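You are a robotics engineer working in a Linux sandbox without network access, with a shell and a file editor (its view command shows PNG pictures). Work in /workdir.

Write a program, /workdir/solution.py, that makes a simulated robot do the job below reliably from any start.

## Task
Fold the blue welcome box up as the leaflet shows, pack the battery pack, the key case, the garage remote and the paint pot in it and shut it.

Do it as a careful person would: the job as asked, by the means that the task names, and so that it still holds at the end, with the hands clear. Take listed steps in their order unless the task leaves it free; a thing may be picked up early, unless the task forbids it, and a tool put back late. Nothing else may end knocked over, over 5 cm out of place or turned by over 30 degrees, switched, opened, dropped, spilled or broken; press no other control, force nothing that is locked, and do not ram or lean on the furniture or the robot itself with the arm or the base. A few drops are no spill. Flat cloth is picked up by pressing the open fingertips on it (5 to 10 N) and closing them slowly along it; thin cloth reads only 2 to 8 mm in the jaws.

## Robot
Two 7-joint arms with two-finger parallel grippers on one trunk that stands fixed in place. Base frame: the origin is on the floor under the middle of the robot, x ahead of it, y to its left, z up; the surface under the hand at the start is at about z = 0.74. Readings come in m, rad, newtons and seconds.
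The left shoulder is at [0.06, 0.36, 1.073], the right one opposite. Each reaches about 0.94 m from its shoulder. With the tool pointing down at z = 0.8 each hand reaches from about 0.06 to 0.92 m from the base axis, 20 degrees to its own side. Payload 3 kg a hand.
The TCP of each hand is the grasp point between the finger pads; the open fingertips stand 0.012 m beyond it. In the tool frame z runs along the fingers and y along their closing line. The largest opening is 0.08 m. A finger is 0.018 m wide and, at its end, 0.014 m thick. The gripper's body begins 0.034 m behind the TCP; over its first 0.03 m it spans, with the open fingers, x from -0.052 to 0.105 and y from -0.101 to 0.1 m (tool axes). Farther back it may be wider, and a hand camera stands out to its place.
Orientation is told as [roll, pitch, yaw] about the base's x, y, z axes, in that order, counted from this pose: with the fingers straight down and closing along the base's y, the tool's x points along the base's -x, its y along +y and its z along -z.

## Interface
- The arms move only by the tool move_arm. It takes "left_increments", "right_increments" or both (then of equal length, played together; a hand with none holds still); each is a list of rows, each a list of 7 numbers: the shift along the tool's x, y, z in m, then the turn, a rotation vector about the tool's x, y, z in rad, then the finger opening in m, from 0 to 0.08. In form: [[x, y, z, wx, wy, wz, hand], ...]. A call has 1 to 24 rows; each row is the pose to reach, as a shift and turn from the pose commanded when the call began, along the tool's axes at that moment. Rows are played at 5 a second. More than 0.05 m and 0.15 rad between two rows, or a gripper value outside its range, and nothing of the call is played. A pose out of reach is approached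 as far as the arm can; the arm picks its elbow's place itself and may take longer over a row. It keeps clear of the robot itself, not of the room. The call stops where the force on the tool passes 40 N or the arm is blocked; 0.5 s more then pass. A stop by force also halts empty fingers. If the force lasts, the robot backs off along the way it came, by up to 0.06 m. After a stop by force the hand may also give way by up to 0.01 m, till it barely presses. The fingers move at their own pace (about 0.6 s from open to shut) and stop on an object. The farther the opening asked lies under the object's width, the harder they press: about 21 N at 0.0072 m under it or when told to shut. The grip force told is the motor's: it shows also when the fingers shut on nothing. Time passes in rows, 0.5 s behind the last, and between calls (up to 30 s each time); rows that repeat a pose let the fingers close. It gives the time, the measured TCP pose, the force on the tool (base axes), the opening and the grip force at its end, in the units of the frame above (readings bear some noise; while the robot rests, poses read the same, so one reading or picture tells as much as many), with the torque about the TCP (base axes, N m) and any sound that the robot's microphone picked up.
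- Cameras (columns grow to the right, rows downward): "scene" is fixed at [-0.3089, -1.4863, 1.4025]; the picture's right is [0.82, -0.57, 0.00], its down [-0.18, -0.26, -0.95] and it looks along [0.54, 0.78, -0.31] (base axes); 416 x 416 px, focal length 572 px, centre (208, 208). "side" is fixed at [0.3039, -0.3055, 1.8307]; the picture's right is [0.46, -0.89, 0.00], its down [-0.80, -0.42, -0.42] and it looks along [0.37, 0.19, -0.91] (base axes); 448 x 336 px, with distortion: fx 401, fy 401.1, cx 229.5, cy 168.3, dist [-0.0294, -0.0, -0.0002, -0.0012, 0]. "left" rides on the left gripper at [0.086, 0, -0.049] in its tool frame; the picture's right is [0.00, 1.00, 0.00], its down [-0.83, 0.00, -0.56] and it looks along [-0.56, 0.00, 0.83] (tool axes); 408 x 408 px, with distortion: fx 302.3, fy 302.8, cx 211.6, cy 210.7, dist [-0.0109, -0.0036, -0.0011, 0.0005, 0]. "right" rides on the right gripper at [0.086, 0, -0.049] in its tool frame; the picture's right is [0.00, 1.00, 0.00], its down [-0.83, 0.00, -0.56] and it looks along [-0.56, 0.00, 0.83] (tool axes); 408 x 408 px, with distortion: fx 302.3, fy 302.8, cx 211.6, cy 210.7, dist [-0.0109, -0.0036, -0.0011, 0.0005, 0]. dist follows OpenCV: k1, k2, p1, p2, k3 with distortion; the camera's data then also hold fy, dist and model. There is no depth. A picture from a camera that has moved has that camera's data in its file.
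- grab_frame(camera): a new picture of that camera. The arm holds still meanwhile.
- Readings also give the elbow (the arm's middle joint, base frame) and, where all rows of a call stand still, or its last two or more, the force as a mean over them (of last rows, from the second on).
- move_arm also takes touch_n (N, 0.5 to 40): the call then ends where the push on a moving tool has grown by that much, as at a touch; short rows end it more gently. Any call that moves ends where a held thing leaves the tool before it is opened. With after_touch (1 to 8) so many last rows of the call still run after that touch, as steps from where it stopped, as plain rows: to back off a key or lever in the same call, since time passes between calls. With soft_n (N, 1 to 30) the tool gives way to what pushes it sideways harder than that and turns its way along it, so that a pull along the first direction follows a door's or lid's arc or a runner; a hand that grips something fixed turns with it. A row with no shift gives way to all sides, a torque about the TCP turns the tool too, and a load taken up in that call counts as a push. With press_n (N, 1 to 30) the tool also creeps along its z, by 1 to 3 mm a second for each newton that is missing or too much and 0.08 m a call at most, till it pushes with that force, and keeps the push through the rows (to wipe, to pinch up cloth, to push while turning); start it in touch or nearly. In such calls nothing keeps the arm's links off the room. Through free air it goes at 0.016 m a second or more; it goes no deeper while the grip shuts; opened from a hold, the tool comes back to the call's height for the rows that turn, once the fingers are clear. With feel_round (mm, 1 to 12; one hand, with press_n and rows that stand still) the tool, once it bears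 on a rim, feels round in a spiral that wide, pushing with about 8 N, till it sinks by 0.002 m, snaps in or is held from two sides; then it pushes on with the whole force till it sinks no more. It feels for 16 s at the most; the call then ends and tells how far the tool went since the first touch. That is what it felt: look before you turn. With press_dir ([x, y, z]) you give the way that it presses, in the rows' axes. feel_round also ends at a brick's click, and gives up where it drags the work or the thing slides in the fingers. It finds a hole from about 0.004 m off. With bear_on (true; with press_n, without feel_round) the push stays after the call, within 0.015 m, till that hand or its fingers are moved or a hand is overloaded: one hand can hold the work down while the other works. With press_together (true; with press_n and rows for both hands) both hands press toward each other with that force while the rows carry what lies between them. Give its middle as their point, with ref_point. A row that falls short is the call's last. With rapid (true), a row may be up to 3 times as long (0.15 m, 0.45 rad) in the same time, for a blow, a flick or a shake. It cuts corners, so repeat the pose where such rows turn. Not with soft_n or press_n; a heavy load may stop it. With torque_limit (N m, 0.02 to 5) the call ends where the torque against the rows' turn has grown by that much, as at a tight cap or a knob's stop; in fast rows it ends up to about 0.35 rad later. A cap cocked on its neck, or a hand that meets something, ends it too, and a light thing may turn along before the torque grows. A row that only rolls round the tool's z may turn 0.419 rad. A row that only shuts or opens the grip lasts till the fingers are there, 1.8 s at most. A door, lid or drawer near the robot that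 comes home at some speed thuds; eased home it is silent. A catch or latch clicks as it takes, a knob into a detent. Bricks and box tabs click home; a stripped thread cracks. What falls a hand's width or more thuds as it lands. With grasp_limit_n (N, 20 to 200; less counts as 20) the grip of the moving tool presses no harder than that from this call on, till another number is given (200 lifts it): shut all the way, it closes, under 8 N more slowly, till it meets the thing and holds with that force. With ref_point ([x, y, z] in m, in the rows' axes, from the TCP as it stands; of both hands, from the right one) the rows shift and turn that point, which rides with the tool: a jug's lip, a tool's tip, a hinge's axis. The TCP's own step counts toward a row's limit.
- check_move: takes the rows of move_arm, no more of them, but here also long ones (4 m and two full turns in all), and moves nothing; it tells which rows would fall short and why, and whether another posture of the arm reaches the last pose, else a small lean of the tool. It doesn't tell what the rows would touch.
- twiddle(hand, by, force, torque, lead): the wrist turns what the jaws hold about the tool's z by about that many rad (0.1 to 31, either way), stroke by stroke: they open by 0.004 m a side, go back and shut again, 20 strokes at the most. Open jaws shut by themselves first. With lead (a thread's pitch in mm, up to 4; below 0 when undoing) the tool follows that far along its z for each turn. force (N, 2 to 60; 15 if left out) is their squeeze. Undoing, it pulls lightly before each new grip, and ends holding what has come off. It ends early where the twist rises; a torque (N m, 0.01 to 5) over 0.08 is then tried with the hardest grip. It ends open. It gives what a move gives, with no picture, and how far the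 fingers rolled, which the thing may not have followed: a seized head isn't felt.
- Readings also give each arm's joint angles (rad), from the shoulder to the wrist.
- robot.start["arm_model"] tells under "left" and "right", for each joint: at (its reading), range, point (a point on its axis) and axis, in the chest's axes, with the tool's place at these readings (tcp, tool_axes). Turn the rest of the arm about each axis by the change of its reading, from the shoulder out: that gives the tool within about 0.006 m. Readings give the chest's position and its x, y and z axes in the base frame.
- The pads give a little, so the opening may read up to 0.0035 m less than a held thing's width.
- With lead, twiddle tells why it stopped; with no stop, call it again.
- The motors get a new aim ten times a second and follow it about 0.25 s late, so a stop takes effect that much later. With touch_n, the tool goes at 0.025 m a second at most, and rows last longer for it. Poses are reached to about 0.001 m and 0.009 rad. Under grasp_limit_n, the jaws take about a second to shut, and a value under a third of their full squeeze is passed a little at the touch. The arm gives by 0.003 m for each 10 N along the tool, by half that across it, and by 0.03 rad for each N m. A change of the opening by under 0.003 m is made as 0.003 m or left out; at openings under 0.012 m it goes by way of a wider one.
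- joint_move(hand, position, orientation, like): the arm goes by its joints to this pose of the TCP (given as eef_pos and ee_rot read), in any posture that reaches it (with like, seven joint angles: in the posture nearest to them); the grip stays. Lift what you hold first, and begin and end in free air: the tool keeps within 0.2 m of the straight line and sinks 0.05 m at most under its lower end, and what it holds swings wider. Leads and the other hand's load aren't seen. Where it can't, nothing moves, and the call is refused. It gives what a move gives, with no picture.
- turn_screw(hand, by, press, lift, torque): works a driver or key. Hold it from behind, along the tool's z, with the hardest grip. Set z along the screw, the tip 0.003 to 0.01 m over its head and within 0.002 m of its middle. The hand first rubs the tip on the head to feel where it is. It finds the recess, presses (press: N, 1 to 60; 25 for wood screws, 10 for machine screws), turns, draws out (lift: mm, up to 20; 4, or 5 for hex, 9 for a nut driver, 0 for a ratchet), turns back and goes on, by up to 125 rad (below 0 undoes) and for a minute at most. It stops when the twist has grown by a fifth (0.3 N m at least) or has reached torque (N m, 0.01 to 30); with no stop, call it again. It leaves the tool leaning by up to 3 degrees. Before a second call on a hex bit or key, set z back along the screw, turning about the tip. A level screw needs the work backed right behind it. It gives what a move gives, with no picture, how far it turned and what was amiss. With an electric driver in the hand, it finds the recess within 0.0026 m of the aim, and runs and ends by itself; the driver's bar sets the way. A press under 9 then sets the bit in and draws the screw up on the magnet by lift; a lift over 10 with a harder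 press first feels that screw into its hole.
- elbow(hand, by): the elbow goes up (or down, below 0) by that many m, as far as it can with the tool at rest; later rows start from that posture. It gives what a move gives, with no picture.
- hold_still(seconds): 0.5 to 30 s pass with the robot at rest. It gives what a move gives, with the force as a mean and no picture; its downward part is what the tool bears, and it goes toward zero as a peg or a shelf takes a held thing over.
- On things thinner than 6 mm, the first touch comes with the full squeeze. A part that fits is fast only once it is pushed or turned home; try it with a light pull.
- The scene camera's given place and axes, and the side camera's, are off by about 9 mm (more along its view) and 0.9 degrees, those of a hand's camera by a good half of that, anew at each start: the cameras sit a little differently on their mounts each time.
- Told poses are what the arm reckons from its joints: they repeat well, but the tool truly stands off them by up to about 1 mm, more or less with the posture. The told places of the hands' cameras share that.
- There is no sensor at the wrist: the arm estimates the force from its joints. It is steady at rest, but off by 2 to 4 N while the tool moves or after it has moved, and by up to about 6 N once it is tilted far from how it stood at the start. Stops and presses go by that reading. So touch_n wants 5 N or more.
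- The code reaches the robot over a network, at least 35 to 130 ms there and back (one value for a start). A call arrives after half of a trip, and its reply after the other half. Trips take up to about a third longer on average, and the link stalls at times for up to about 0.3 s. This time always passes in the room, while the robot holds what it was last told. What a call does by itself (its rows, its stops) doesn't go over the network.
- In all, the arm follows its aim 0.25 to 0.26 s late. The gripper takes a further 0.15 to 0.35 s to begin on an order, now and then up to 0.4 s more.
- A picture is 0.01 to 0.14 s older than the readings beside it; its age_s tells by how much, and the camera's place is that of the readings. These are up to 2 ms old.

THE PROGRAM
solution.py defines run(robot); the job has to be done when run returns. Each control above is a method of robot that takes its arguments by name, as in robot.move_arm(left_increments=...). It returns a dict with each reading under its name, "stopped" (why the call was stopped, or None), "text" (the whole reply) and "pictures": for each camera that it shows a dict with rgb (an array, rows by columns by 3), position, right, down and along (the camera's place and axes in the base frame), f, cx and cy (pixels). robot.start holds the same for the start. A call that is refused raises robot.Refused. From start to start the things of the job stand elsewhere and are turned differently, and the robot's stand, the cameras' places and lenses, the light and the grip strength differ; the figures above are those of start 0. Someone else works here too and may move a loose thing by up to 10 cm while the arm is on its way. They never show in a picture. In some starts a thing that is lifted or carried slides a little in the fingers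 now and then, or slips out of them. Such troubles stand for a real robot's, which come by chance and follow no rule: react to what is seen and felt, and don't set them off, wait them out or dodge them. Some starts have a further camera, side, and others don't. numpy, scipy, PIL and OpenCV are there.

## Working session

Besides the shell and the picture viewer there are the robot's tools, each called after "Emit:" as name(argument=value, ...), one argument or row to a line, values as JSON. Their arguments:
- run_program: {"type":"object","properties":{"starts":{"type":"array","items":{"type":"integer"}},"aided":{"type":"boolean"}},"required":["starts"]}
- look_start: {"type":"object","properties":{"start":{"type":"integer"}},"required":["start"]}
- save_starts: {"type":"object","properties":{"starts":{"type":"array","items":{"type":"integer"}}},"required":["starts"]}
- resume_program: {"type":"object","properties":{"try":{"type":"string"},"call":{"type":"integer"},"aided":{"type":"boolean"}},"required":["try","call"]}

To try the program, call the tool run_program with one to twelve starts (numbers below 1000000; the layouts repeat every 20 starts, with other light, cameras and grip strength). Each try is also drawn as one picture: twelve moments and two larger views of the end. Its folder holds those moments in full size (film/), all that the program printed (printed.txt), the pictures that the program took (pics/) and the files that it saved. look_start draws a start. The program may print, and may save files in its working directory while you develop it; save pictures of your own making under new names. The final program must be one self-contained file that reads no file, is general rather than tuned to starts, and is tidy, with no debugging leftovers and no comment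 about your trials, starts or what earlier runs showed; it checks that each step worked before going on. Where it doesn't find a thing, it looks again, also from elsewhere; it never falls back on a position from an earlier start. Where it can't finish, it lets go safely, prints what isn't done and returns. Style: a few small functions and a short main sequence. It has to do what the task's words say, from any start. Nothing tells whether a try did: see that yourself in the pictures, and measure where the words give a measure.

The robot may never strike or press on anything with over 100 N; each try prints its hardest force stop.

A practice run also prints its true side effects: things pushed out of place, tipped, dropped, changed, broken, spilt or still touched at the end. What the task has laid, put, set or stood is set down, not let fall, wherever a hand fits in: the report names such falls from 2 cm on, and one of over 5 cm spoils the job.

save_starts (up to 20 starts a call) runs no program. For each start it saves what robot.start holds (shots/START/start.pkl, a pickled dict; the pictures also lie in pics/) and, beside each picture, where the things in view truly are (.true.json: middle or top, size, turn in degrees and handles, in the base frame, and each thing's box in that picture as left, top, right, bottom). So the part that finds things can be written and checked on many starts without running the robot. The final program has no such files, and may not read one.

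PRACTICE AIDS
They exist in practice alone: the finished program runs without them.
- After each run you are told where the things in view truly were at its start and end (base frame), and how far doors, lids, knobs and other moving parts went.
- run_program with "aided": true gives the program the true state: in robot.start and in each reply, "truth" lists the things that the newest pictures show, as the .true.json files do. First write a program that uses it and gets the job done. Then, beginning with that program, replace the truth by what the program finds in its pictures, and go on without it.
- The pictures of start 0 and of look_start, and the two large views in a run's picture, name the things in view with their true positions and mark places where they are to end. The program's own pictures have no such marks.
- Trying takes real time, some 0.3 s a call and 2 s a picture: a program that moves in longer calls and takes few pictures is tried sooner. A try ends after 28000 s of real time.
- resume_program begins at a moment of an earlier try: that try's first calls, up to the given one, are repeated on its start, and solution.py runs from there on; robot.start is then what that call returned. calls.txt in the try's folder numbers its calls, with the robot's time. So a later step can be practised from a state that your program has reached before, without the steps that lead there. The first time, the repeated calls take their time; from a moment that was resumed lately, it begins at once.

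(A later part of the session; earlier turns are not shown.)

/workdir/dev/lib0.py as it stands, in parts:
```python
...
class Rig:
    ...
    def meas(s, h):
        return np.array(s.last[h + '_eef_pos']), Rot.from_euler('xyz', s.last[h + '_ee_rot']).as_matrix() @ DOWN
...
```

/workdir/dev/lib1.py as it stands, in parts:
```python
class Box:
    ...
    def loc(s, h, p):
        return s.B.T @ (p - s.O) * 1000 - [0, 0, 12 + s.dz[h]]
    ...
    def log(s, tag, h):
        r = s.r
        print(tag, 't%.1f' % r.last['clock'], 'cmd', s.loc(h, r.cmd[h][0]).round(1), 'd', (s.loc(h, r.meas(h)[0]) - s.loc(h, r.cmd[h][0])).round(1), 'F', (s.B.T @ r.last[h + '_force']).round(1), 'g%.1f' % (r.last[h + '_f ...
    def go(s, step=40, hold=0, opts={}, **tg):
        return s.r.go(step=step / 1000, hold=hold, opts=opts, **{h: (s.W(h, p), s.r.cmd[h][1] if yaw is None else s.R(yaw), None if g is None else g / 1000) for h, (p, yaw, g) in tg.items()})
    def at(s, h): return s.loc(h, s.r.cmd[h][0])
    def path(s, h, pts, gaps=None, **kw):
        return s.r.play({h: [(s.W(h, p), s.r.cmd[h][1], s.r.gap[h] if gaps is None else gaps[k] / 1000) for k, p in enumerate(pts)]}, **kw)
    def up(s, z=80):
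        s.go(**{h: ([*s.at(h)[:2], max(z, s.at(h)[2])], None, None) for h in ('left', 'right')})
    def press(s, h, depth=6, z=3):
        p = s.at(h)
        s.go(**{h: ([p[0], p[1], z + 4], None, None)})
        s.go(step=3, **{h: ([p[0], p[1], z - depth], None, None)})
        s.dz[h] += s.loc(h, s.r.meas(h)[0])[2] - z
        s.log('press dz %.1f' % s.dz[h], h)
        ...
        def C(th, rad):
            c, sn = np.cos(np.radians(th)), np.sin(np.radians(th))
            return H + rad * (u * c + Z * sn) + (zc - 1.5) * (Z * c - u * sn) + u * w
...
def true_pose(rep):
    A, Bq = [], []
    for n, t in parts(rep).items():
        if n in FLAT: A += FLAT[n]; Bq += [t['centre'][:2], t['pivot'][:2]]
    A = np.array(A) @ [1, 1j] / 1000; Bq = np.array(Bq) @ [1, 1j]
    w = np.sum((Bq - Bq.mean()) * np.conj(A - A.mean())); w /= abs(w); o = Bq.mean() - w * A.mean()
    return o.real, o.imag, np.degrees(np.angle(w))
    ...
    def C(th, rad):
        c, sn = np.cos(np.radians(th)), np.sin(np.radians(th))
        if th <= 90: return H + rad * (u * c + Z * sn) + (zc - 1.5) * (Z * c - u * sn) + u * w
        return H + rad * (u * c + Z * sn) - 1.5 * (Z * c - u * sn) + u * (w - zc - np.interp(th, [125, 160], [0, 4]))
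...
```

```bash
cd /workdir; d=$(ls -d runs/* | tail -1); cut -c1-200 $d/log.txt | sed 's/[lr]be=[0-9.]* //g; s/ tilt 0//'
```

```text
press dz -0.9 t86.5 cmd [160.  -30.   -2.8] d [-1.1  0.7  2.8] F [-2.6 -1.5  5.3] g0.0 rfe=1 | box [0.511, -0.054, 0.741] yaw 5
press dz -0.8 t90.0 cmd [125.  -30.   -0.1] d [-1.3  0.8  3.1] F [-1.6 -0.6  6.7] g0.0 rfe=1 wt=0.5 | box [0.512, -0.054, 0.741] yaw 5
edge t93.0 cmd [145.8 -30.   -0.5] d [ 0.5 -0.   1.2] F [ 2.9 -0.9  0.9] g0.0 rfe=1 | box [0.511, -0.054, 0.742] yaw 5
   up t94.2 cmd [145.3 -30.    7.5] d [ 0.3 -0.1  0.1] F [ 4.6 -1.1 -0.5] g0.0 bw=2.9 rfe=1 rs=1.3 | box [0.51, -0.055, 0.746] yaw 5 tilt 3
edge t96.5 cmd [145.8 -30.    0.4] d [-0.   0.7  0.9] F [ 2.1 -0.9  0.2] g0.0 rfe=0.9 rs=1.3 | box [0.51, -0.055, 0.742] yaw 5
   up t97.7 cmd [145.3 -30.    8.4] d [0.1 0.6 0.2] F [ 2.2 -0.3  0. ] g0.0 bw=3.4 rfe=0.9 rs=1.5 | box [0.51, -0.055, 0.747] yaw 4 tilt 3
edge t100.0 cmd [145.8 -30.    1. ] d [-0.1  1.1  0.3] F [-0.  -0.1  1.4] g0.0 rfe=0.8 rs=1.3 | box [0.51, -0.055, 0.742] yaw 4
   up t101.1 cmd [145.3 -30.    9. ] d [-0.1  0.5  0.4] F [3.7 1.3 0.4] g0.0 bw=3.6 rfe=0.7 rs=1.7 | box [0.51, -0.055, 0.748] yaw 4 tilt 4
edge t103.4 cmd [145.8 -30.    1.6] d [-0.5  1.1  0.3] F [ 1.2 -0.   1.5] g0.0 rfe=0.6 rs=1.3 | box [0.51, -0.055, 0.742] yaw 4
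   up t104.6 cmd [145.3 -30.    9.6] d [-0.3  0.7  0.3] F [ 3.1 -1.2  0.6] g0.0 bw=3.6 rfe=0.6 rs=1.6 | box [0.51, -0.055, 0.748] yaw 4 tilt 4
edge t106.9 cmd [145.8 -30.    2.2] d [-0.6  1.   0.9] F [1.4 0.3 0.4] g0.0 rfe=0.6 rs=1.3 | box [0.51, -0.055, 0.742] yaw 4
   up t108.0 cmd [145.3 -30.   10.2] d [-0.1  0.9  0. ] F [ 2.8 -0.1  0.6] g0.0 bw=3.4 rfe=0.6 rs=1.8 | box [0.51, -0.055, 0.747] yaw 4 tilt 3
edge t110.4 cmd [143.8 -30.   -0.5] d [1.1 0.2 1.2] F [ 3.9 -0.3  0.7] g0.0 rfe=0.5 rs=1.3 | box [0.51, -0.055, 0.742] yaw 4
   up t111.5 cmd [143.3 -30.    7.5] d [0.9 0.1 0.2] F [ 5.1 -1.8 -0.5] g0.0 bw=3.2 rfe=0.5 rs=1.9 | box [0.509, -0.056, 0.747] yaw 4 tilt 3
edge t113.8 cmd [143.8 -30.    0.4] d [0.7 1.2 0.8] F [2.8 0.9 0.5] g0.0 rs=1.2 | box [0.509, -0.056, 0.742] yaw 4
   up t115.0 cmd [143.3 -30.    8.4] d [0.5 0.7 0.3] F [ 2.6  1.3 -1.1] g0.0 bw=3.6 rs=2 | box [0.509, -0.056, 0.748] yaw 4 tilt 4
edge t117.3 cmd [143.8 -30.    1. ] d [0.  0.5 0.7] F [ 0.9 -0.3  1. ] g0.0 rs=0.8 | box [0.509, -0.056, 0.742] yaw 4
   up t118.5 cmd [143.3 -30.    9. ] d [0.4 0.6 0.3] F [ 3.6  1.  -1. ] g0.0 bw=3.2 rs=2.2 | box [0.509, -0.056, 0.747] yaw 4 tilt 3
edge t120.8 cmd [143.8 -30.    1.6] d [-0.1  1.1  0.7] F [ 1.6  0.3 -0.6] g0.0 rs=1.2 | box [0.509, -0.056, 0.742] yaw 4
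   up t121.9 cmd [143.3 -30.    9.6] d [-0.   0.7 -0.1] F [ 3.1 -2.  -1.4] g0.0 bw=3.3 rs=2.1 | box [0.508, -0.056, 0.747] yaw 4 tilt 3
edge t124.2 cmd [143.8 -30.    2.2] d [-0.5  0.7  0.8] F [ 2.5 -1.8  0.9] g0.0 rs=1.2 | box [0.508, -0.056, 0.742] yaw 4
   up t125.4 cmd [143.3 -30.   10.2] d [0.1 1.  0.1] F [ 2.6 -2.1 -1.3] g0.0 bw=3.4 rs=2.1 | box [0.508, -0.056, 0.747] yaw 4 tilt 3
edge t127.7 cmd [147.3 -30.    0.6] d [-0.9  0.6  0.8] F [-0.4 -1.4 -1.2] g0.0 rs=1.2 | box [0.508, -0.056, 0.741] yaw 4
   up t128.8 cmd [146.8 -30.    8.6] d [-1.   0.7  0.6] F [-0.5 -1.8 -1.3] g0.0 rs=1.2 | box [0.508, -0.056, 0.741] yaw 4
```

```bash
cd /workdir; cat > dev/vis0.py <<'E'
import numpy as np, cv2, pickle, json, glob
def project(pic, P):
    d = np.asarray(P) - pic['position']
    z = d @ pic['along']; x = d @ pic['right'] / z; y = d @ pic['down'] / z
    k1, k2, p1, p2, k3 = pic.get('dist', np.zeros(5))
    r2 = np.minimum(x * x + y * y, 2); k = 1 + r2 * (k1 + r2 * (k2 + r2 * k3))
    u = x * k + 2 * p1 * x * y + p2 * (r2 + 2 * x * x); v = y * k + p1 * (r2 + 2 * y * y) + 2 * p2 * x * y
    uv = np.stack([pic['cx'] + pic['f'] * u, pic['cy'] + pic.get('fy', pic['f']) * v], -1)
    uv[z < 0.01] = -1e4
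    return uv
def load(path):
    pic = json.load(open(path[:-4] + '.json'))
    pic = {k: np.array(v) if isinstance(v, list) else v for k, v in pic.items()}
    pic['rgb'] = cv2.imread(path)[..., ::-1].copy()
    return pic
def sample(pic, P):
    uv = project(pic, P).astype(np.float32)
    return cv2.remap(pic['rgb'], uv[..., 0], uv[..., 1], cv2.INTER_LINEAR)
E
cat > tmp/t.py <<'E'
import sys; sys.path.insert(0,'dev')
from vis0 import *
res=0.0036
xs=np.arange(1.15,0.2,-res); ys=np.arange(0.8,-0.8,-res)
P=np.stack([*np.meshgrid(xs,ys,indexing='ij'),np.full((len(xs),len(ys)),0.74)],-1)
ims=[]
for s in range(20):
    im=sample(load(f'shots/{s}/pics/000_side.png'),P)
    for x in np.arange(0.3,1.11,0.1):
        r=int((1.15-x)/res); im[r,::4]=(255,0,0); cv2.putText(im,'%.1f'%x,(0,r),0,0.35,(255,255,0))
    im[::4,int(0.8/res)]=(255,0,0)
    cv2.putText(im,str(s),(400,20),0,0.6,(255,0,255),2)
    ims.append(im)
cv2.imwrite('tmp/a.png',np.vstack([np.hstack(ims[i:i+4]) for i in range(0,20,4)])[...,::-1])
E
python3 tmp/t.py
```

```text
(no output)
```

View /workdir/tmp/a.png

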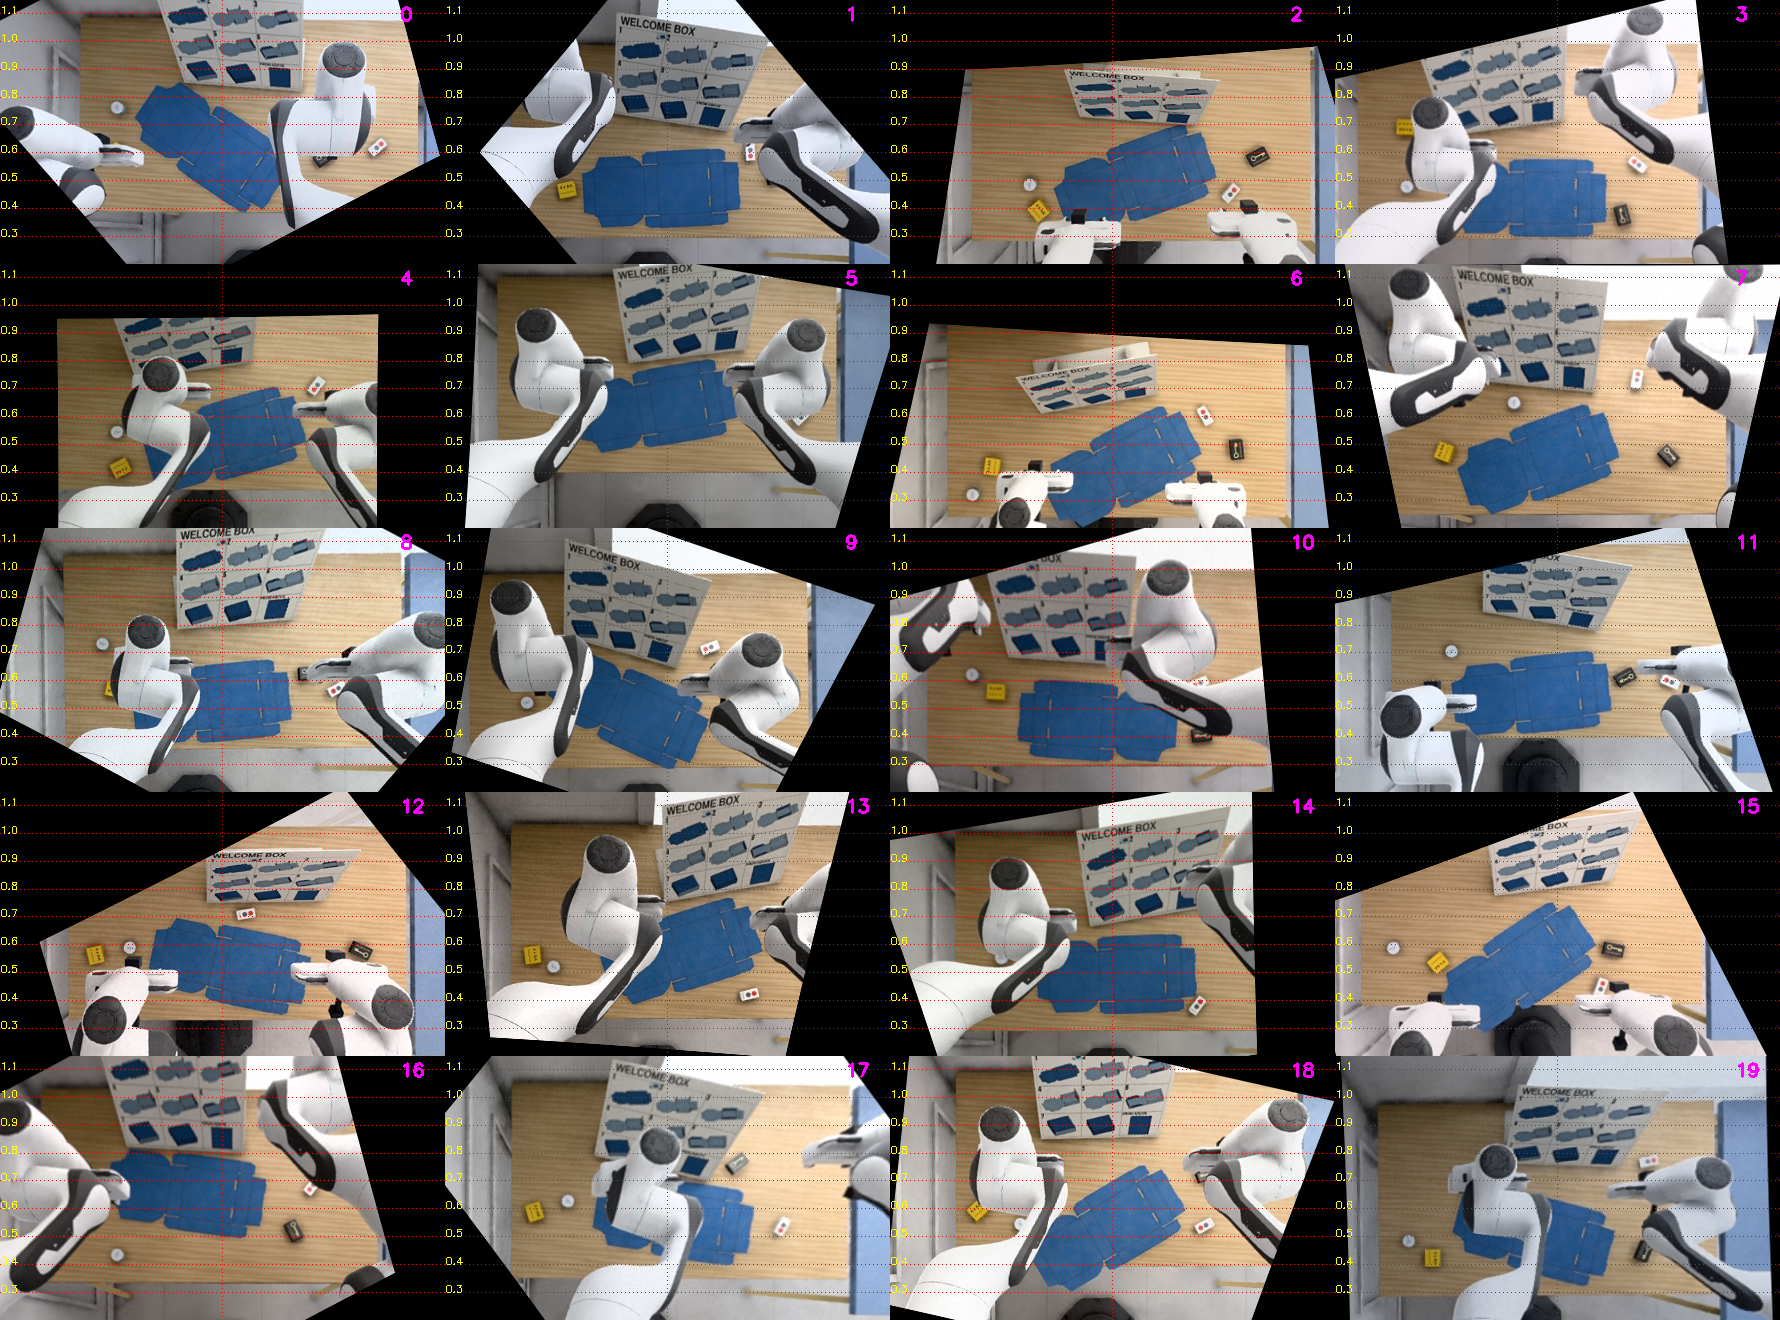

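```bash
cd /workdir; cat > tmp/t.py <<'E'
import sys; sys.path.insert(0,'dev')
from vis0 import *
from scipy.optimize import least_squares
from scipy.spatial.transform import Rotation as Rot
from scipy import ndimage as ndi
# fit mount error + half outline on the close pictures of run 002
pics=[load(f'runs/002_start19/pics/{n:03d}_left.png') for n in (27,29,31,34,36,38,41,43)]
O=np.array([0.4912,0.019,0.74]);B=Rot.from_euler('z',-15.43,degrees=True).as_matrix()
def fix(p,e):
    q=dict(p);C=np.c_[p['right'],p['down'],p['along']];q['position']=p['position']+C@e[:3]/1000
    q['right'],q['down'],q['along']=(C@Rot.from_rotvec(e[3:]/1000).as_matrix()).T;return q
segs=[((139.7,-90),(139.7,90)),((125,200),(125,300)),((70,367),(-70,367)),((96,-151.6),(124,-151.6)),((124,147.1),(105,147.1))]
segs+=[((-b[0],b[1]),(-a[0],a[1])) for a,b in segs]
pts=[];nr=[]
for a,b in segs:
    a=np.array(a,float);b=np.array(b,float);t=(b-a)/np.linalg.norm(b-a)
    for s in np.linspace(0,1,12): pts.append([*(a+(b-a)*s),3]);nr.append([t[1],-t[0],0])
pts=np.array(pts);nr=np.array(nr)
W=lambda p:O+p@B.T/1000
e=np.zeros(6)
for rng in (10,4,3,3):
    obs=[]
    for p in pics:
        q=fix(p,e); s=np.linspace(-rng,rng,41); P=W(pts[:,None]+nr[:,None]*s[None,:,None])
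        c=sample(q,P).astype(float); bl=c[...,2]-c[...,0]
        ok=(bl[:,0]>50)&(bl[:,-1]<-15)
        lvl=(bl[:,:1]-30)/2
        k=(bl>lvl).sum(1); off=-rng+(k-.5)*2*rng/40
        obs.append((ok,project(q,W(pts+nr*off[:,None]))))
    def res(e):
        r=[]
        for p,(ok,uv) in zip(pics,obs):
            q=fix(p,e);a=project(q,W(pts));t=project(q,W(pts+np.cross(nr,[0,0,1])))-a;t/=np.linalg.norm(t,axis=1)[:,None]+1e-9
            r.append(((uv-a)[:,0]*t[:,1]-(uv-a)[:,1]*t[:,0])[ok])
        return np.concatenate(r+[e/20])
    f=least_squares(res,e,loss='soft_l1',f_scale=.5);e=f.x;print(e.round(2),np.std(f.fun),len(f.fun))
def crop(p,x0,x1,y0,y1,k=6):
    xs=np.arange(x0,x1,1/k);ys=np.arange(y0,y1,1/k)
    P=np.stack([*np.meshgrid(xs,ys,indexing='ij'),np.full((len(xs),len(ys)),3.)],-1)
    im=sample(fix(p,e),W(P))
    for x in range(x0,x1,10):
        im[(x-x0)*k,::3]=(255,255,255);cv2.putText(im,str(x),(0,(x-x0)*k+12),0,0.4,(255,255,0))
    for y in range(y0,y1,10):
        im[::3,(y-y0)*k]=(255,255,255);cv2.putText(im,str(y),((y-y0)*k,im.shape[0]-3),0,0.4,(255,255,0))
    return im
im=np.vstack([np.hstack([crop(pics[3],-150,-20,-210,-80),crop(pics[2],-150,-20,80,210)]),np.hstack([crop(pics[1],-140,-60,260,390),crop(pics[4],-140,-60,-150,-20)])])
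cv2.imwrite('tmp/a.png',im[...,::-1])
E
python3 tmp/t.py
```

```text
[-7.82  1.72  1.46 -3.58 -3.13  7.78] 2.309026911908514 237
[-7.69  1.97  1.   -3.34 -4.63  7.96] 1.2223279219914764 334
[-7.64  2.17  0.67 -3.45 -5.03  7.68] 1.06127643644478 295
[-7.58  2.16  0.67 -3.51 -5.27  7.61] 1.0594165149215178 294
```

View /workdir/tmp/a.png

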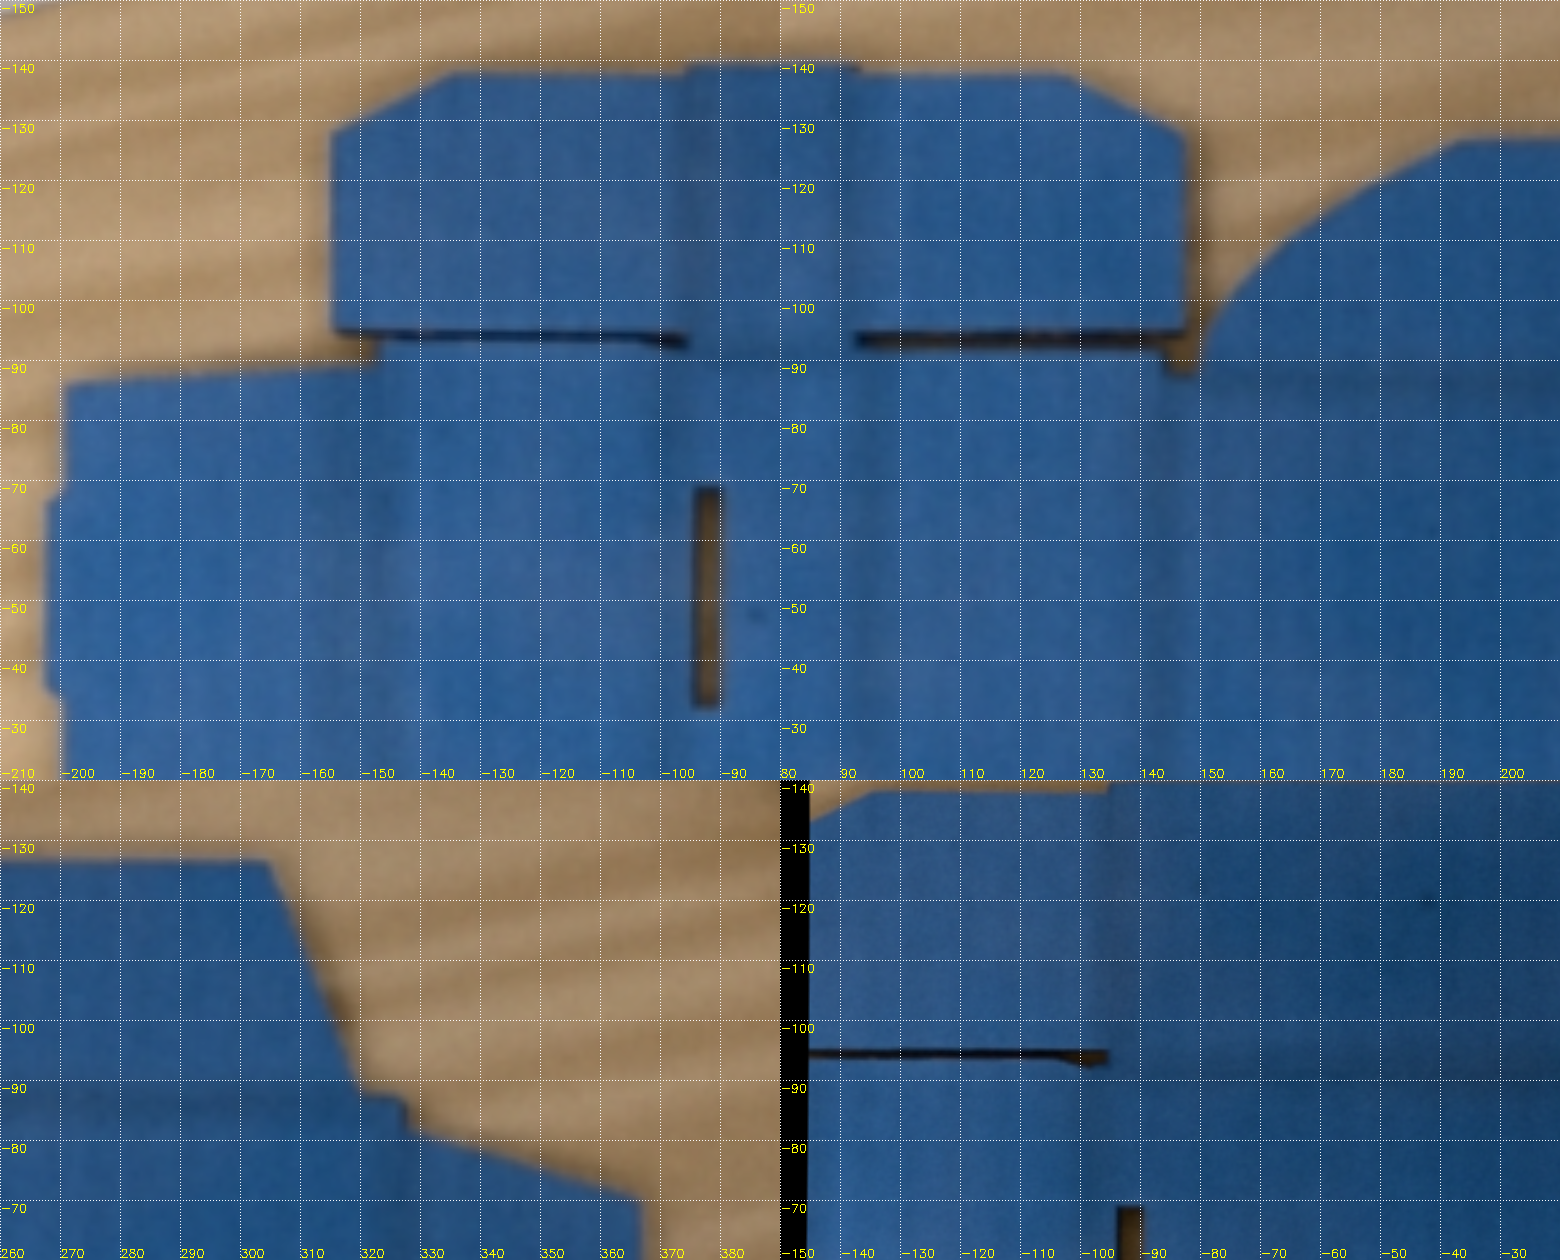

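```bash
cd /workdir; cat > dev/outline.py <<'E'
import sys; sys.path.insert(0,'dev')
from vis0 import *
from scipy.optimize import least_squares
from scipy.spatial.transform import Rotation as Rot
pics=[load(f'runs/002_start19/pics/{n:03d}_left.png') for n in (27,29,31,34,36,38,41,43)]
O=np.array([0.4912,0.019,0.74]);B=Rot.from_euler('z',-15.43,degrees=True).as_matrix()
def fix(p,e):
    q=dict(p);C=np.c_[p['right'],p['down'],p['along']];q['position']=p['position']+C@e[:3]/1000
    q['right'],q['down'],q['along']=(C@Rot.from_rotvec(e[3:]/1000).as_matrix()).T;return q
H0=np.array([(33,-198.5),(35,-201.5),(66,-201.5),(68,-198.5),(85,-198.5),(88.5,-151.4),(88.5,-146),(95,-146),(95,-154),(128,-154),(138,-134),(138,-94.6),(139.7,-94.6),(139.7,94.6),(138,94.6),(138,127.5),(128,147.5),(95,147.5),(88,150),(101,155),(110,164),(118,176),(126.5,193),(126.5,305),(88.5,320),(87,327.5),(82,328),(70,367)],float)
def outline(H):
    V=np.vstack([H,H[::-1]*[-1,1]]);V0=np.vstack([H0,H0[::-1]*[-1,1]])
    pts=[];nr=[]
    for i in range(len(V)):
        a,b=V[i-1],V[i];L0=np.linalg.norm(V0[i]-V0[i-1])
        if L0<10: continue
        t=(b-a)/np.linalg.norm(b-a)
        for s in np.linspace(2.5/L0,1-2.5/L0,max(3,int(L0/5))): pts.append([*(a+(b-a)*s),3]);nr.append([t[1],-t[0],0])
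    return np.array(pts),np.array(nr)
W=lambda p:O+p@B.T/1000
x=np.r_[-7.58,2.16,0.67,-3.51,-5.27,7.61,H0.ravel()]
for rng in (4,3,3):
    obs=[];pts,nr=outline(x[6:].reshape(-1,2))
    for p in pics:
        q=fix(p,x[:6]); s=np.linspace(-rng,rng,41); P=W(pts[:,None]+nr[:,None]*s[None,:,None])
        c=sample(q,P).astype(float); bl=c[...,2]-c[...,0]
        ok=(bl[:,0]>40)&(bl[:,-1]<-15)
        lvl=(bl[:,:1]+bl[:,-1:])/2
        k=(bl>lvl).sum(1); off=-rng+(k-.5)*2*rng/40
        obs.append((ok,project(q,W(pts+nr*off[:,None]))))
    def res(x):
        r=[];pts,nr=outline(x[6:].reshape(-1,2))
        for p,(ok,uv) in zip(pics,obs):
            q=fix(p,x[:6]);a=project(q,W(pts));t=project(q,W(pts+np.cross(nr,[0,0,1])))-a;t/=np.linalg.norm(t,axis=1)[:,None]+1e-9
            r.append(((uv-a)[:,0]*t[:,1]-(uv-a)[:,1]*t[:,0])[ok])
        return np.concatenate(r+[x[:6]/20,(x[6:]-H0.ravel())/5])
    f=least_squares(res,x,loss='soft_l1',f_scale=.5,max_nfev=15);x=f.x;print(x[:6].round(2),np.std(f.fun),len(f.fun))
print(x[6:].reshape(-1,2).round(1).tolist())
E
python3 dev/outline.py
```

```text
[-7.2   2.84  0.44 -0.58 -5.61  6.27] 0.2656143806500926 914
[-7.04  2.91  0.46 -0.31 -5.49  6.13] 0.2302601193741836 920
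[-6.9   2.91  0.46 -0.3  -5.49  6.12] 0.2209395844509478 920
[[33.0, -199.3], [35.0, -202.4], [66.0, -202.2], [68.0, -199.2], [86.1, -199.2], [89.0, -151.4], [88.5, -146.0], [95.0, -146.0], [95.0, -154.6], [128.1, -154.6], [138.1, -134.1], [137.8, -94.6], [139.9, -94.6], [139.9, 94.6], [137.9, 94.6], [138.1, 127.6], [127.6, 148.3], [95.0, 148.1], [88.1, 149.8], [100.2, 154.6], [110.2, 164.8], [118.3, 176.9], [127.4, 194.4], [127.4, 305.0], [88.8, 320.7], [87.0, 327.5], [82.4, 328.1], [70.6, 367.5]]
```

```bash
cd /workdir; cat > dev/lib2.py <<'E'
def cs(a): return np.cos(np.radians(a)), np.sin(np.radians(a))
def dev(s, h): return s.loc(h, s.r.meas(h)[0]) - s.at(h)
def steer(s, h, H, u, L, w, top, dwell=5, zc=0.8):
    H = np.array([*H, 1.5]); u = np.array([*u, 0.0]); pre = 3.5
    def C(th, ph, pv):
        c, sn = cs(th)
        p = H + (L - ph) * c * u + (L - pv) * sn * Z
        if th <= 90: return p + (zc - 1.5) * (Z * c - u * sn) + u * w
        return p - 1.5 * (Z * c - u * sn) + u * (w - zc - np.interp(th, [125, 160], [0, 4]))
    def on(t):
        pv = np.interp(t, [100, 135], [3, 0])
        return C(t, pre if t < 90 else pv, pv)
    s.go(**{h: (C(0, -6, 0) + 8 * Z, None, None)})
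    s.path(h, [C(0, -6, 0) + 3 * Z, C(0, -6, 0), C(0, -4, 0), C(0, -1, 0), C(0, pre / 2, 0), C(0, pre, 0)]); s.log('edge', h)
    for k in range(3):
        d = dev(s, h) @ u
        if d > 1.8: break
        pre += min(2.5, (2.5 - d) * 1.3); s.path(h, [C(0, pre, 0)]); s.log('edge', h)
    s.path(h, [on(t) for t in (1.5, 4, 7, 11, 15, 20, 25, 30, 36, 42, 48, 54, 60, 66, 72, 78, 84, 90)]); s.log('arc 90', h)
    if top > 90:
        s.path(h, [on(t) for t in np.linspace(90, top, int(np.ceil((top - 90) / 7)) + 1)[1:]] + [on(top)] * dwell); s.log('arc %d' % top, h)
    back = [C(t, -3, -3) for t in np.arange(top - 10, 100, -12)] or [C(top, 0, 0), C(top, -3, -3)]
    s.path(h, back + [back[-1] + 8 * Z, back[-1] + 20 * Z]); s.log('free', h)
Box.steer = steer
def ear_pt(sg, y, a, bb, sig):
    c, sn = cs(sig)
    return np.array([sg * (91.5 + a * c - bb * sn - 40), y, 1.5 + a * sn + bb * c])
def ears(robot, r, b):
    b.go(left=((-68, 70, 60), -90, 80), right=((-116, -120, 60), 90, 0))
    robot.grab_frame(camera='right')
    b.press('left', 8); b.press('right', 3); b.go(right=((-116, -120, 15), None, None))
    b.steer('right', (-112, -93.2), (0, -1), 61.4, 8.8, 170)
    b.up(); b.go(left=((68, 70, 60), -90, 80), right=((116, -140, 80), 90, 0))
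    b.press('left', 8); b.press('right', 3); b.go(right=((116, -140, 15), None, None))
    b.steer('right', (112, -93.2), (0, -1), 61.4, 8.8, 170, dwell=10)
    b.up(); b.go(left=((116, 120, 80), -90, 0), right=((33, -135, 80), 90, 80))
    robot.grab_frame(camera='left')
    b.press('right', 8); b.press('left', 3); b.go(left=((116, 120, 15), None, None))
    b.steer('left', (132, 93.1), (0, 1), 55.1, 8.8, 170, dwell=3)
    b.up(); b.go(left=((-132, 160, 80), -90, 0), right=((-33, -135, 80), 90, 80))
    robot.grab_frame(camera='left')
    b.press('right', 8)
    b.steer('left', (-132, 93.1), (0, 1), 55.1, 8.8, 170)
    b.up(80)
def sides(robot, r, b):
    b.go(left=((22, 48, 80), -90, 80), right=((-106, -93.2, 80), 90, 80))
    robot.grab_frame(camera='right')
    b.press('left', 8)
    for sg in (-1, 1):
        b.go(right=((sg * 106, -93.2, 29.5), 90, 80))
        for seg in ((0, 3, 7, 12, 18, 24, 30), range(36, 61, 6), (66, 72, 78, 84, 88, 91)):
            b.path('right', [ear_pt(sg, -93.2, 46.5, 28, t) for t in seg]); b.log('side %d' % seg[-1], 'right')
        b.path('right', [b.at('right') - 3 * Z] * (10 if sg < 0 else 1)); b.log('pressed', 'right')
        if sg < 0:
            b.path('right', [ear_pt(sg, -93.2, 47, 28, t) for t in (88, 80, 70, 60, 50, 40)] + [ear_pt(sg, -93.2, 47, 28, 40) + 30 * Z]); b.log('free', 'right')
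            b.up(80); b.go(left=((-22, 48, 80), -90, 80), right=((106, -93.2, 80), 90, 80)); robot.grab_frame(camera='right'); b.press('left', 8)
    b.go(left=((-22, 48, 80), -90, 80)); b.log('b off', 'right')
    p = ear_pt(-1, 93.1, 38.8, 50, 47)
    b.go(left=((p[0], p[1], 80), -90, 80))
    robot.grab_frame(camera='left')
    b.path('left', [p + 5 * Z, p, p - 1.5 * Z]); b.log('on ear', 'left')
    def pedal(t):
        return ear_pt(-1, 93.1, 38.8, 50, t) if t < 63 else ear_pt(-1, 93.1, 45, 37.5, t) + 14 * X
    for seg in ((51, 56, 61, 66, 71), (76, 81, 86, 90)):
        b.path('left', [pedal(t) - 1.5 * Z for t in seg]); b.log('pedal %d' % seg[-1], 'left')
    b.path('left', [pedal(90) - 5 * Z, pedal(90) - 9 * Z]); b.log('held', 'left')
    b.go(right=(b.at('right') + 35 * Z, None, None)); b.log('f off', 'left')
    robot.grab_frame(camera='scene')
def e(a): c, sn = cs(a); return np.array([0, -c, sn])
def front(robot, r, b):
    b.go(right=((0, -220, 70), 0, 0))
    robot.grab_frame(camera='right')
    b.steer('right', (0, -151.4), (0, -1), 47.9, 14, 100, dwell=0)
    g = 32
    def C(al, be, ga):
        H2 = np.array([0, -96.5, 1.5]) + 48 * e(al) + 6.9 * e(al + be); psi = al + be + ga
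        p = H2 + 1.5 * e(psi - 90) + (47.9 * e(psi) - 16 * Z if psi < 90 else 31.9 * e(psi))
        return p - (14 + g / 2) * Y
    b.go(right=(C(0, 0, 50) + [0, -10, 40], 0, g), hold=2); b.go(right=(C(0, 0, 50) + [0, -10, 0], 0, g)); b.log('behind', 'right')
    for seg in np.linspace(0, 1, 24).reshape(4, -1):
        b.path('right', [C(90 * t, 30 * t, 50 + 15 * t) for t in seg]); b.log('raise %.2f' % seg[-1], 'right')
    robot.grab_frame(camera='right')
    for z in (40, 30, 24):
        b.go(step=5, right=((0, -93, z), 0, g)); b.log('down', 'right')
    robot.grab_frame(camera='right')
    for g in (22, 14, 10, 6):
        b.go(hold=3, right=((0, -93, 24), 0, g)); b.log('pinch', 'right')
    robot.grab_frame(camera='right')
    b.go(hold=3, right=((0, -93, 24), 0, 25)); b.log('open', 'right')
    b.go(right=((0, -93, 80), 0, 25)); b.log('off', 'right')
    b.up(); b.log('off', 'left')
    robot.grab_frame(camera='scene')
E
cat > dev/e7.py <<'E'
def run(robot):
    r = Rig(robot); b = Box(r, *true_pose(robot.start))
    ears(robot, r, b); sides(robot, r, b); front(robot, r, b)
E
cat dev/lib0.py dev/lib1.py dev/lib2.py dev/e7.py > solution.py
```

```text
(no output)
```

Emit:
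run_program(
  starts=[8],
  aided=true,
)

```text
start 8: the program ran to its end; ended at 156 s after 104 calls; force stops 0; side effects: none; picture: runs/008_start8/film.png
truly, at the start (base frame, m): blue welcome box middle [0.51, -0.053, 0.741], turned 5.0 degrees; battery pack middle [0.555, 0.378, 0.748], turned 77.0 degrees; blue welcome box inside top [0.51, -0.052, 0.743], turned 5.0 degrees; key case middle [0.606, -0.316, 0.749], turned -86.0 degrees; garage remote middle [0.548, -0.416, 0.748], turned 29.0 degrees; paint pot middle [0.714, 0.418, 0.75], turned -119.0 degrees; blue welcome box lid middle [0.489, 0.182, 0.741], turned to 0.0 degrees (shut 90.0, open 0.0); blue welcome box right lid wing middle [0.595, 0.195, 0.741], turned to 0.0 degrees (shut 90.0, open 0.0); blue welcome box lid flap middle [0.48, 0.293, 0.741], turned to 0.0 degrees (shut 90.0, open 0.0); blue welcome box left lid wing middle [0.384, 0.176, 0.741], turned to 0.0 degrees (shut 90.0, open 0.0); blue welcome box back wall middle [0.5, 0.067, 0.741], turned to -0.0 degrees (shut 90.0, open 0.0); blue welcome box inner wall middle [0.526, -0.228, 0.741], turned to 0.0 degrees (shut 90.0, open 0.0); blue welcome box right back ear middle [0.615, 0.077, 0.741], turned to 0.0 degrees (shut 90.0, open 0.0); blue welcome box wall top middle [0.524, -0.201, 0.741], turned to -0.0 degrees (shut 90.0, open 0.0); blue welcome box front wall middle [0.521, -0.174, 0.741], turned to -0.0 degrees (shut 90.0, open 0.0); blue welcome box left front ear middle [0.406, -0.186, 0.741], turned to -0.0 degrees (shut 90.0, open 0.0)
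truly, at the end (base frame, m): blue welcome box middle [0.512, -0.027, 0.741], turned 6.0 degrees; battery pack middle [0.555, 0.378, 0.748], turned 77.0 degrees; blue welcome box inside top [0.512, -0.026, 0.743], turned 6.0 degrees; key case middle [0.606, -0.316, 0.749], turned -86.0 degrees; garage remote middle [0.548, -0.416, 0.748], turned 29.0 degrees; paint pot middle [0.714, 0.418, 0.75], turned -119.0 degrees; blue welcome box front wall middle [0.524, -0.148, 0.742], turned to 0.4 degrees (shut 90.0, open 0.0); blue welcome box wall top middle [0.527, -0.175, 0.742], turned to -0.3 degrees (shut 90.0, open 0.0); blue welcome box left front ear middle [0.439, -0.128, 0.778], turned to 90.5 degrees (shut 90.0, open 0.0); blue welcome box left back ear middle [0.418, 0.056, 0.777], turned to 91.4 degrees (shut 90.0, open 0.0); blue welcome box back wall middle [0.5, 0.093, 0.742], turned to 0.0 degrees (shut 90.0, open 0.0); blue welcome box inner wall middle [0.53, -0.202, 0.742], turned to -0.1 degrees (shut 90.0, open 0.0); blue welcome box right front ear middle [0.605, -0.11, 0.779], turned to 93.4 degrees (shut 90.0, open 0.0); blue welcome box right back ear middle [0.588, 0.074, 0.777], turned to 89.5 degrees (shut 90.0, open 0.0); blue welcome box left side middle [0.406, -0.038, 0.761], turned to 53.0 degrees (shut 90.0, open 0.0); blue welcome box right side middle [0.618, -0.016, 0.76], turned to 50.8 degrees (shut 90.0, open 0.0)
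truly, parts that move: blue welcome box lid turns from 90 (shut) to 0 (open) degrees: 0 at the start, -0.1 to 0 on the way, -0.1 at the end; blue welcome box right lid wing turns from 90 (shut) to 0 (open) degrees: 0 at the start, 0 to 0 on the way, 0 at the end; blue welcome box lid flap turns from 90 (shut) to 0 (open) degrees: 0 at the start, 0 to 0 on the way, 0 at the end; blue welcome box left lid wing turns from 90 (shut) to 0 (open) degrees: 0 at the start, 0 to 0 on the way, 0 at the end; blue welcome box back wall turns from 90 (shut) to 0 (open) degrees: -0 at the start, -0 to 0.2 on the way, 0 at the end; blue welcome box inner wall turns from 90 (shut) to 0 (open) degrees: 0 at the start, -0.1 to 0 on the way, -0.1 at the end; blue welcome box right back ear turns from 90 (shut) to 0 (open) degrees: 0 at the start, 0 to 169.6 on the way, 89.5 at the end; blue welcome box wall top turns from 90 (shut) to 0 (open) degrees: -0 at the start, -0.3 to 0.7 on the way, -0.3 at the end
```

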